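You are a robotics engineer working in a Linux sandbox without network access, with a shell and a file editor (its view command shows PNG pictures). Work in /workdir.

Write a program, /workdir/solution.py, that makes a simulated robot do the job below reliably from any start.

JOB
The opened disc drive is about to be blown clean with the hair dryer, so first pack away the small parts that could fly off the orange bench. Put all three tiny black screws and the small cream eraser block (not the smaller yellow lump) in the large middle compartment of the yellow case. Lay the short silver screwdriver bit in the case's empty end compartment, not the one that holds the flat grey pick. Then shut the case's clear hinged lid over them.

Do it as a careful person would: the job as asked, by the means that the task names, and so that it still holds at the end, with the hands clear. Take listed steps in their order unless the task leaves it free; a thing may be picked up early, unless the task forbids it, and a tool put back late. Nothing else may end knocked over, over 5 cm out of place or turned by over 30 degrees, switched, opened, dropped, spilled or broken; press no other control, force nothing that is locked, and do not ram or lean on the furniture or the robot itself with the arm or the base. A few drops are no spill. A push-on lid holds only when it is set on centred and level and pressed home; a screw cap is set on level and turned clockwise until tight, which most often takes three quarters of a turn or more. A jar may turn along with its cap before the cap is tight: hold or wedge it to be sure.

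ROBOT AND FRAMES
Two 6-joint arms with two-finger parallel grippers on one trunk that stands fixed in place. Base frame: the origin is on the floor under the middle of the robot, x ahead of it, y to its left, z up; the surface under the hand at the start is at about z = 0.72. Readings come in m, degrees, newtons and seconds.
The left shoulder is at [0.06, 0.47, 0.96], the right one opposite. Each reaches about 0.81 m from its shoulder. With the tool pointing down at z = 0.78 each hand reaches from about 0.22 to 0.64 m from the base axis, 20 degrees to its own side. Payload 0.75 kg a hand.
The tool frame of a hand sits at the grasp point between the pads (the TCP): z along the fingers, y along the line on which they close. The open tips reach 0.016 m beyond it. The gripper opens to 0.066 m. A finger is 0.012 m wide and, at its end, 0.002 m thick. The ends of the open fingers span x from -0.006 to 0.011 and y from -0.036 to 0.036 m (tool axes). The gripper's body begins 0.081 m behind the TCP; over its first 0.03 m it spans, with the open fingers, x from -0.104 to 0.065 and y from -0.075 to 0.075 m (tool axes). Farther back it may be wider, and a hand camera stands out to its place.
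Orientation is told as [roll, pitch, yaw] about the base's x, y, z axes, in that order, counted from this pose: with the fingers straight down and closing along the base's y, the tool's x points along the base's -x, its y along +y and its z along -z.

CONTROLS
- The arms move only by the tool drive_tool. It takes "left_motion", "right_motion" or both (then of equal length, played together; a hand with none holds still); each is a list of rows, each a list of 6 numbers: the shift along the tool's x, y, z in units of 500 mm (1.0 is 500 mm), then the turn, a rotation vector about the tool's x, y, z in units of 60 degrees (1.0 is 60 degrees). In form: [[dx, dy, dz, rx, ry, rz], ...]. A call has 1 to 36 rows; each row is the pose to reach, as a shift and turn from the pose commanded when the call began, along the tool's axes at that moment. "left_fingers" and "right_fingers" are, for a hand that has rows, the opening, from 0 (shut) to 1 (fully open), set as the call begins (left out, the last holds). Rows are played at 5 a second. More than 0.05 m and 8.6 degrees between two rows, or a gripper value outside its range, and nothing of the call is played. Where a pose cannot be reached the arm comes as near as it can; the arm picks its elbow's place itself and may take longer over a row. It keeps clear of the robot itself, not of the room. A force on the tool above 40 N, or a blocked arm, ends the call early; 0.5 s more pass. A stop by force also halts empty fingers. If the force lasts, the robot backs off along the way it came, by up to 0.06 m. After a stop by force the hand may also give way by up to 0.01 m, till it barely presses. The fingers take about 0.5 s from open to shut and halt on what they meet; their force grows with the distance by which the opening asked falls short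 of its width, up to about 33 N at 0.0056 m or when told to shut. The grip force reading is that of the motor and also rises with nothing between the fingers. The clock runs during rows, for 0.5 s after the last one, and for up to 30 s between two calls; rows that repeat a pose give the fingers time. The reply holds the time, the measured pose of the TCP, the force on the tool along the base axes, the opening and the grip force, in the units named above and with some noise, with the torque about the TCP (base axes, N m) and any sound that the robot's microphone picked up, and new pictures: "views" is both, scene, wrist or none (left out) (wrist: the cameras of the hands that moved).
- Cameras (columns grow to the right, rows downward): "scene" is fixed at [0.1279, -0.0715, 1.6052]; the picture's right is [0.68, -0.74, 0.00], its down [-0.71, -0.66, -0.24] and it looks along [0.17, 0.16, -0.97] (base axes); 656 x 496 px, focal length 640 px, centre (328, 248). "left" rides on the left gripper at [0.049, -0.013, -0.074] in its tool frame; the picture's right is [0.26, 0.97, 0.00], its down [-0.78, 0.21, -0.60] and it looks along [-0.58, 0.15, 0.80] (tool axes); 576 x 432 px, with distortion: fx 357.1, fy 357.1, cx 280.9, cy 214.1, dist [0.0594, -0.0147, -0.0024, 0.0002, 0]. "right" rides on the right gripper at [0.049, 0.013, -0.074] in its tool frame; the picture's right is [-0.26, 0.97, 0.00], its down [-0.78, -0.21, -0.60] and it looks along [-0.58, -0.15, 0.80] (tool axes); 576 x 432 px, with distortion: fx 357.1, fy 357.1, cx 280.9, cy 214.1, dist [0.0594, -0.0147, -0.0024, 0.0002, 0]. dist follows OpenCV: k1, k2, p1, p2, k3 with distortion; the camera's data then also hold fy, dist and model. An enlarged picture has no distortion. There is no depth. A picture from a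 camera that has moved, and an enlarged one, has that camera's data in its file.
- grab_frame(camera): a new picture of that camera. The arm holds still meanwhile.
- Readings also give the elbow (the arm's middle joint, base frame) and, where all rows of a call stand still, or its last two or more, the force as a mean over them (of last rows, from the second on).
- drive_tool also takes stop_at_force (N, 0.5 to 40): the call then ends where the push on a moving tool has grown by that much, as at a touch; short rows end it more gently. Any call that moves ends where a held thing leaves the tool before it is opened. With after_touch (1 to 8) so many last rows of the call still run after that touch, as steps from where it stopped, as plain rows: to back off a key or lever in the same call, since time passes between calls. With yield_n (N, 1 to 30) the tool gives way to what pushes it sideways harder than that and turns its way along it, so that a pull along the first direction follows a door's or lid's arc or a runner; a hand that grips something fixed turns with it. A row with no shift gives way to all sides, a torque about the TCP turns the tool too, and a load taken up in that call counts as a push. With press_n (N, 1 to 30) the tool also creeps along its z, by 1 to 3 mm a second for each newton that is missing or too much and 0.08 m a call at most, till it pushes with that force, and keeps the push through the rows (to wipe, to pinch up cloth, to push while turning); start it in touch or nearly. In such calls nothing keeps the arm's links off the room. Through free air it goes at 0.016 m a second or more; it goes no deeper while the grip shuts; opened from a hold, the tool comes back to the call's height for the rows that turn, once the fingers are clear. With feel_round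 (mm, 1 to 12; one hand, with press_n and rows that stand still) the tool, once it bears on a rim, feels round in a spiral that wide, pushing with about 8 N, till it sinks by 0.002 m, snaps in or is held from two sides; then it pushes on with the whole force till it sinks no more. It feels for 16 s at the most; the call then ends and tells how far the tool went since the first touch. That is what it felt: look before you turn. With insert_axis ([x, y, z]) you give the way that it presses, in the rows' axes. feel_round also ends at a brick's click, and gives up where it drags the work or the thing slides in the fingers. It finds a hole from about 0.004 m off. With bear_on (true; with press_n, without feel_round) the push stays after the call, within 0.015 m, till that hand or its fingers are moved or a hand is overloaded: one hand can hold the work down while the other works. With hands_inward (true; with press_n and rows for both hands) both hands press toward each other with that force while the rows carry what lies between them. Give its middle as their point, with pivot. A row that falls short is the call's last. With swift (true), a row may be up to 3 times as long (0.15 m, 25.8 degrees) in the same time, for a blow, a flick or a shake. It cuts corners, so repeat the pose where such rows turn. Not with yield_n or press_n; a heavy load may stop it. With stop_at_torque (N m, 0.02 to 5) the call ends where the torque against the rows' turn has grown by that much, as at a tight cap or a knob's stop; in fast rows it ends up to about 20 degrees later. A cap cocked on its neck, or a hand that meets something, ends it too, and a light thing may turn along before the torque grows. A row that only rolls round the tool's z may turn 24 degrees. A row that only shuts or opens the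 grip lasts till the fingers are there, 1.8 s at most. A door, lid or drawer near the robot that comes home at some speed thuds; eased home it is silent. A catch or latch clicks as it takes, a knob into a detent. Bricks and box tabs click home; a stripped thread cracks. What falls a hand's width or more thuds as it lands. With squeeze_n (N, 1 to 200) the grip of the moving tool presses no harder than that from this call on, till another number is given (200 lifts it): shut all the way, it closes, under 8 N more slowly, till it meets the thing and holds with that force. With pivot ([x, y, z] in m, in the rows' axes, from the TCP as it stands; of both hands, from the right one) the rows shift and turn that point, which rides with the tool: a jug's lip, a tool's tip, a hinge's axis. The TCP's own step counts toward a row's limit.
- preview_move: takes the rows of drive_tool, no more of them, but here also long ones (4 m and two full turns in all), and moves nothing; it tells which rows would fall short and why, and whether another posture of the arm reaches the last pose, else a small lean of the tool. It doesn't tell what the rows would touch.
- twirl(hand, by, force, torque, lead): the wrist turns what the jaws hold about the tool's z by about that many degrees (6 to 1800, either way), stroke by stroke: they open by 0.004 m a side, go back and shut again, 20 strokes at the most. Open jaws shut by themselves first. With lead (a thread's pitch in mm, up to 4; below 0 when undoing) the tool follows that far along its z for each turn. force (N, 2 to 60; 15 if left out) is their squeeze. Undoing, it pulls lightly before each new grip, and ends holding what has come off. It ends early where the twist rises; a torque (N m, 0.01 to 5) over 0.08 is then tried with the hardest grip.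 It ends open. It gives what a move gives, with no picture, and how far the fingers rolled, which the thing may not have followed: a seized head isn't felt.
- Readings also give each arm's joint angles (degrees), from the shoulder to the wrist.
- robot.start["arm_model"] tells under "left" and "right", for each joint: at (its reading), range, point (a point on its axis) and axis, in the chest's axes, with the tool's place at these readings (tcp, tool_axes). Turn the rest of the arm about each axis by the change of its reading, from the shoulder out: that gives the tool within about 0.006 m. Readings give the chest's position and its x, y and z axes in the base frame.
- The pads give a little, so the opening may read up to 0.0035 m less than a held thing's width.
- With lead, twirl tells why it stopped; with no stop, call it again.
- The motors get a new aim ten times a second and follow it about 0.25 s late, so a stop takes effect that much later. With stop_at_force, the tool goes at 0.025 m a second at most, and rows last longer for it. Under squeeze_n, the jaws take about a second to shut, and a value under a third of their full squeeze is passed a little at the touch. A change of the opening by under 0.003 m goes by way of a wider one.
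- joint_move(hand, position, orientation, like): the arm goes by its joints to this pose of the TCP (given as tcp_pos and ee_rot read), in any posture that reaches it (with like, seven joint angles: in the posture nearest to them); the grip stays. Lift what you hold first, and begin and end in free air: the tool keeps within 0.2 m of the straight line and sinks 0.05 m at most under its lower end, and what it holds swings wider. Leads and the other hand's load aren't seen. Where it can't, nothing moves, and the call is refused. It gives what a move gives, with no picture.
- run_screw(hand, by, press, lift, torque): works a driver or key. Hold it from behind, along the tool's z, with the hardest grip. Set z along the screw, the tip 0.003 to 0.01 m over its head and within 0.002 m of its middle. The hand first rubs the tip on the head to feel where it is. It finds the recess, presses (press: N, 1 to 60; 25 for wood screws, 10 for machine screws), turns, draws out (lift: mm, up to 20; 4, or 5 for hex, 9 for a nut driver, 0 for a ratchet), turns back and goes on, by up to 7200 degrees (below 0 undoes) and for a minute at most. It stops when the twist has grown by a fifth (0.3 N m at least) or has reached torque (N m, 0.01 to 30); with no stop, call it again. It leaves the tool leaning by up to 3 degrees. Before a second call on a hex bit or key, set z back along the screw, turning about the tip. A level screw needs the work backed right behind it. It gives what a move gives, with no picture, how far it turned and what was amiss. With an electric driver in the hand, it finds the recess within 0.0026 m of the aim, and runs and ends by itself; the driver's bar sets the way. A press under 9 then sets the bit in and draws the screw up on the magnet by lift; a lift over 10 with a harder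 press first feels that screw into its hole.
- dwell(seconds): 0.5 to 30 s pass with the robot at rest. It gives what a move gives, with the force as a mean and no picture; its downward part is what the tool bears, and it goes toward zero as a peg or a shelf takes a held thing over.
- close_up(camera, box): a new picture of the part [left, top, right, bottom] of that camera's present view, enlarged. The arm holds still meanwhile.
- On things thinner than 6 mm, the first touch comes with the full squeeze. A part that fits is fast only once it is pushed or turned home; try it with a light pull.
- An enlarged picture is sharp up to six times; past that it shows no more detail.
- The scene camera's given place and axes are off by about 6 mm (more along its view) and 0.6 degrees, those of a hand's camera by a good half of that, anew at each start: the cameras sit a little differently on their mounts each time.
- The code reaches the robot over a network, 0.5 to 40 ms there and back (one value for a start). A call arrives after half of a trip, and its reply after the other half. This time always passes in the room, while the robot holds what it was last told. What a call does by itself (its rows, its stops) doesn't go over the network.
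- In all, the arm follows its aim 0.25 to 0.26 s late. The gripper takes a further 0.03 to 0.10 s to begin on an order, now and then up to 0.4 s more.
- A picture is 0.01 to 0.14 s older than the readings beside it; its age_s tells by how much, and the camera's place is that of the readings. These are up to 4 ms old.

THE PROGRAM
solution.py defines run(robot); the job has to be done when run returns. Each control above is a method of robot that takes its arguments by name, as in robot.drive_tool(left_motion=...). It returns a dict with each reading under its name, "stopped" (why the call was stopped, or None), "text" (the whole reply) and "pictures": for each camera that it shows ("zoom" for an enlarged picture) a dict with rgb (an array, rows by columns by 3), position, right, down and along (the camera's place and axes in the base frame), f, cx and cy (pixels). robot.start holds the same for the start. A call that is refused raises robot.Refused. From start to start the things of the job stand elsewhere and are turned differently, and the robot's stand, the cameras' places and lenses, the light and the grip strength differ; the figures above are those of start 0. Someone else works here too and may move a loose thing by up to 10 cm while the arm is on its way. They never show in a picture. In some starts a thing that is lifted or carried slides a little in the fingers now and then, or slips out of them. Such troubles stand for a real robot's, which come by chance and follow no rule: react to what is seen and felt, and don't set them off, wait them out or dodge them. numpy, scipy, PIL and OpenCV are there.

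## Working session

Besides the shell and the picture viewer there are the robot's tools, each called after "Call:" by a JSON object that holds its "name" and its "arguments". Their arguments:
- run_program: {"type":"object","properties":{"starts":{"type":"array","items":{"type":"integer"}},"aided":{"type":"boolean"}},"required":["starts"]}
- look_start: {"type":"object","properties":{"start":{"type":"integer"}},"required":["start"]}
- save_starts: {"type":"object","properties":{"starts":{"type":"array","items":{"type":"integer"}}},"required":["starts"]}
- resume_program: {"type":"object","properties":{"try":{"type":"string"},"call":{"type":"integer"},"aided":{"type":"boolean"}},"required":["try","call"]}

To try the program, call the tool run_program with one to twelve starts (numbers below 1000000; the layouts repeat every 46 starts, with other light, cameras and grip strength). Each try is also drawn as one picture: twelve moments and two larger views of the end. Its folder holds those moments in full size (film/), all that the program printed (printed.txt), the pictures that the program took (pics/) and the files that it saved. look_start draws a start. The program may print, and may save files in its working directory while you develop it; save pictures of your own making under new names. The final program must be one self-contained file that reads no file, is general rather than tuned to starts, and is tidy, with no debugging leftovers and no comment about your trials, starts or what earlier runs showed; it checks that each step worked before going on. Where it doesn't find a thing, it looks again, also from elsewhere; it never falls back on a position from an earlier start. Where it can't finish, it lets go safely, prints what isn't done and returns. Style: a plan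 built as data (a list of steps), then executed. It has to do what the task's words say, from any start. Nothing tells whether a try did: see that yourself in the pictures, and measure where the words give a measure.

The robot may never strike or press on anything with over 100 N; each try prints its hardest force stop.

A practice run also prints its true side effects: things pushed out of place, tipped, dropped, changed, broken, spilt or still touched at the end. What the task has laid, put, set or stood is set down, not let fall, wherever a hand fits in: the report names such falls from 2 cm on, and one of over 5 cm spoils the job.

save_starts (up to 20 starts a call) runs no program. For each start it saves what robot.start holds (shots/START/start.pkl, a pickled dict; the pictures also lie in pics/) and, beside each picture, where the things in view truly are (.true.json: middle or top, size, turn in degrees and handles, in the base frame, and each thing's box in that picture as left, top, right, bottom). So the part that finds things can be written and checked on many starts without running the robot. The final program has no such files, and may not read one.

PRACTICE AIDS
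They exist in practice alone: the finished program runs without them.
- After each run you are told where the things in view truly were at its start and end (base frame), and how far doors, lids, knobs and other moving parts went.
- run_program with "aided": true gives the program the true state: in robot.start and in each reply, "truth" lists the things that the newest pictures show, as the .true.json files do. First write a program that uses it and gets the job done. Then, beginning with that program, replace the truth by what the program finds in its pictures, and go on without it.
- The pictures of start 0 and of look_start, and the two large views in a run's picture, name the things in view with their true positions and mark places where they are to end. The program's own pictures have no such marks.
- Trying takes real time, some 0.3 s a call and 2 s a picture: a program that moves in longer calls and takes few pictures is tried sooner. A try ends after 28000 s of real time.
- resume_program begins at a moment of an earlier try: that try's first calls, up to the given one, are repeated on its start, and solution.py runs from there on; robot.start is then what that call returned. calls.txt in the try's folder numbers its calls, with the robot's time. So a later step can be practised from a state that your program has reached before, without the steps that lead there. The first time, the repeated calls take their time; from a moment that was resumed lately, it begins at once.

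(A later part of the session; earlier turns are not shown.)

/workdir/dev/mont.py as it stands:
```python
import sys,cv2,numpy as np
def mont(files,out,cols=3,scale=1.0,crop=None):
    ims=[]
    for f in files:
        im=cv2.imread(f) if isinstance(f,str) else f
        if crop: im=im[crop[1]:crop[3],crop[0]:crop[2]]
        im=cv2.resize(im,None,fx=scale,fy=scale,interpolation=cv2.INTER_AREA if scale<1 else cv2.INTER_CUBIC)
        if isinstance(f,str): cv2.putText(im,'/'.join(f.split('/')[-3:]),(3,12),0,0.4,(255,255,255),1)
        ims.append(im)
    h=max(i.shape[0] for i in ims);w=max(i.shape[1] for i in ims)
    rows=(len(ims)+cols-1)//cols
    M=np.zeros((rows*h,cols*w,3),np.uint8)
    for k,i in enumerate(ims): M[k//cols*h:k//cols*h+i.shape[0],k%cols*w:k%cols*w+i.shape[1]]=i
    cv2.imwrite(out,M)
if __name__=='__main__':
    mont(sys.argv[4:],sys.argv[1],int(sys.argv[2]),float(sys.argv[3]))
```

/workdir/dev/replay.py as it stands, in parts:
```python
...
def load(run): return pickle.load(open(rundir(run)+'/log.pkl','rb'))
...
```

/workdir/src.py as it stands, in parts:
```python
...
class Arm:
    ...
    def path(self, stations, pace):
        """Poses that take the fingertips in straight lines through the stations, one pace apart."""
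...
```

View /workdir/view/b.png

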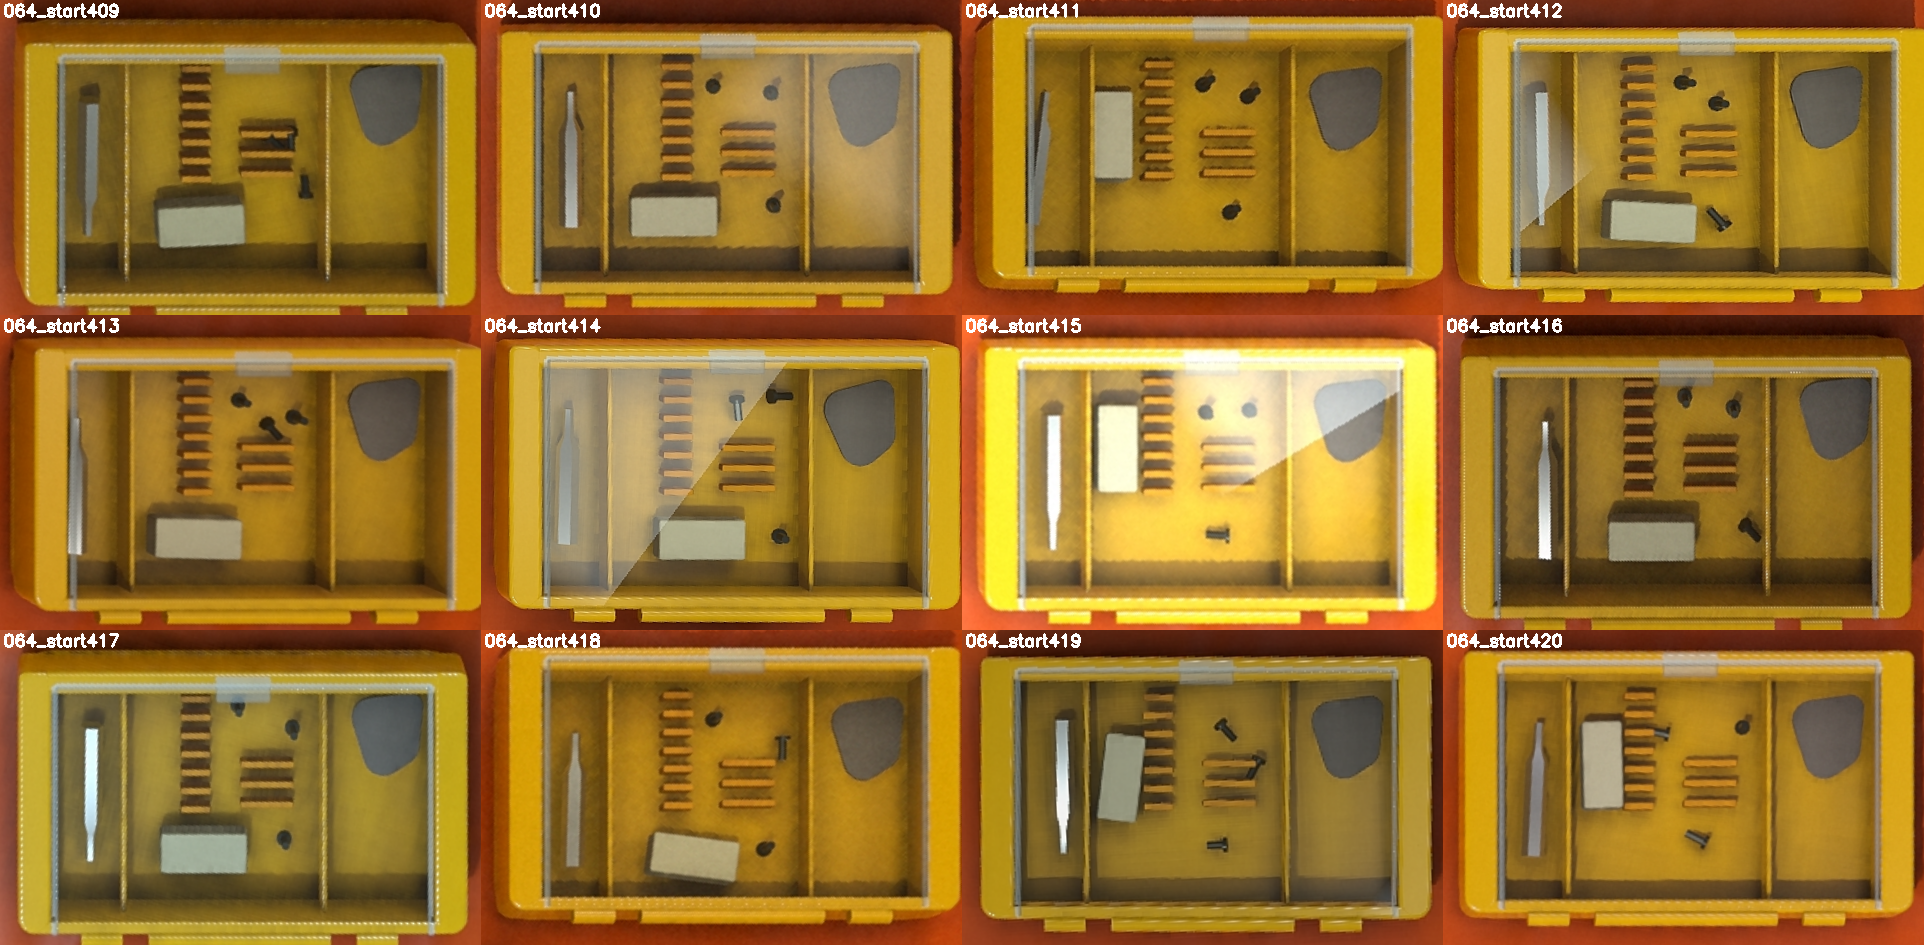

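View /workdir/view/a.png

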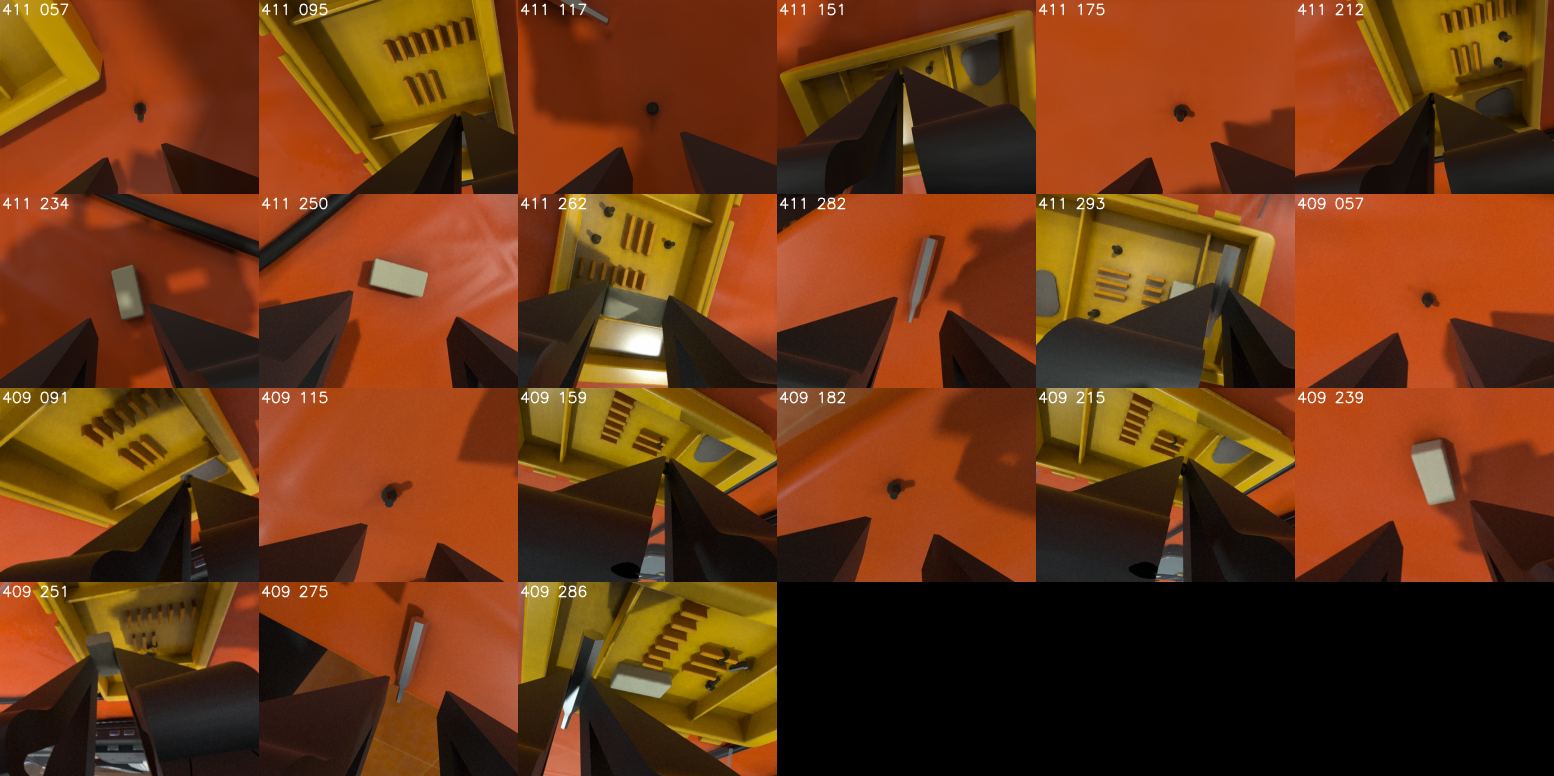

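```bash
cd /workdir && cat > /tmp/v.py <<'EOF'
import sys,glob,cv2,os,json;sys.path.insert(0,'/workdir/dev')
from mont import mont
import numpy as np
d='/workdir/runs/064_start409/pics/'
ims=[]
for n,box in (('159',(200,40,400,190)),('215',(200,40,400,190)),('286',(340,100,540,250))):
    im=cv2.resize(cv2.imread(d+n+'_zoom.png'),(576,432))[box[1]:box[3],box[0]:box[2]]
    im=cv2.resize(im,(576,432),interpolation=cv2.INTER_CUBIC);im=(255*(im/255)**.7).astype(np.uint8);cv2.putText(im,n,(4,22),0,.7,(255,255,255),2);ims.append(im)
hand=[f for f in sorted(glob.glob(d+'*_zoom.png')) if int(os.path.basename(f)[:3])>290 and json.load(open(f[:-3]+'json'))['position'][2]<1.2]
for f in hand[:3]:
    im=cv2.resize(cv2.imread(f),(576,432))[120:320,155:421];im=cv2.resize(im,(576,432),interpolation=cv2.INTER_CUBIC);im=(255*(im/255)**.7).astype(np.uint8);cv2.putText(im,os.path.basename(f),(4,22),0,.7,(255,255,255),2);ims.append(im)
mont(ims,'/workdir/view/a.png',3,1);print(len(hand))
EOF
python /tmp/v.py
```

```text
16
```

View /workdir/view/a.png

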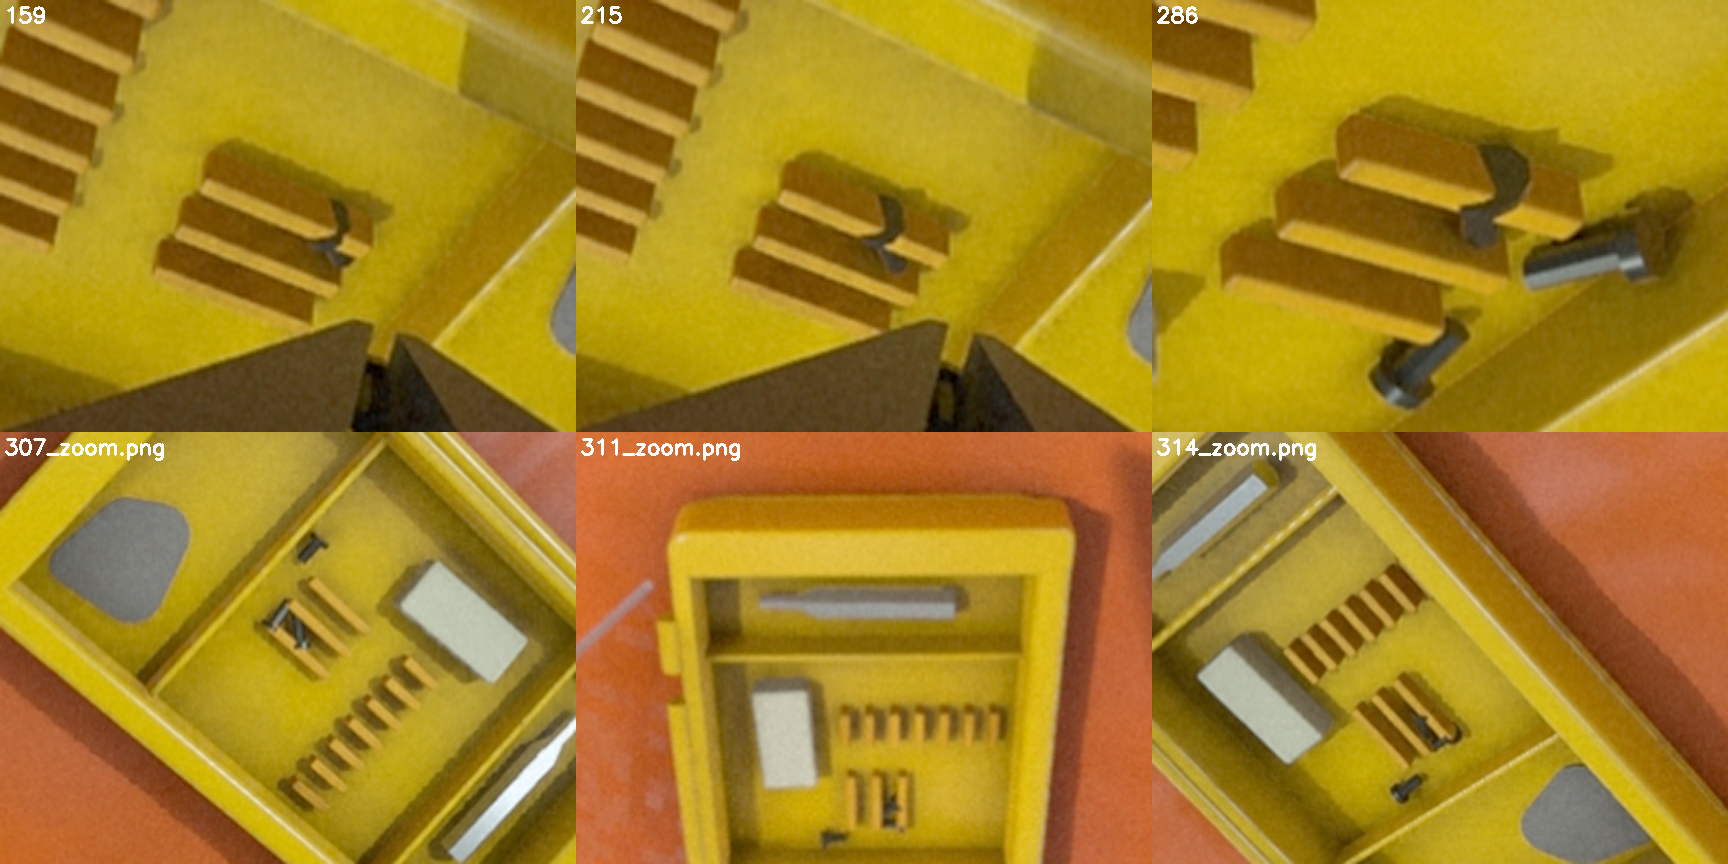

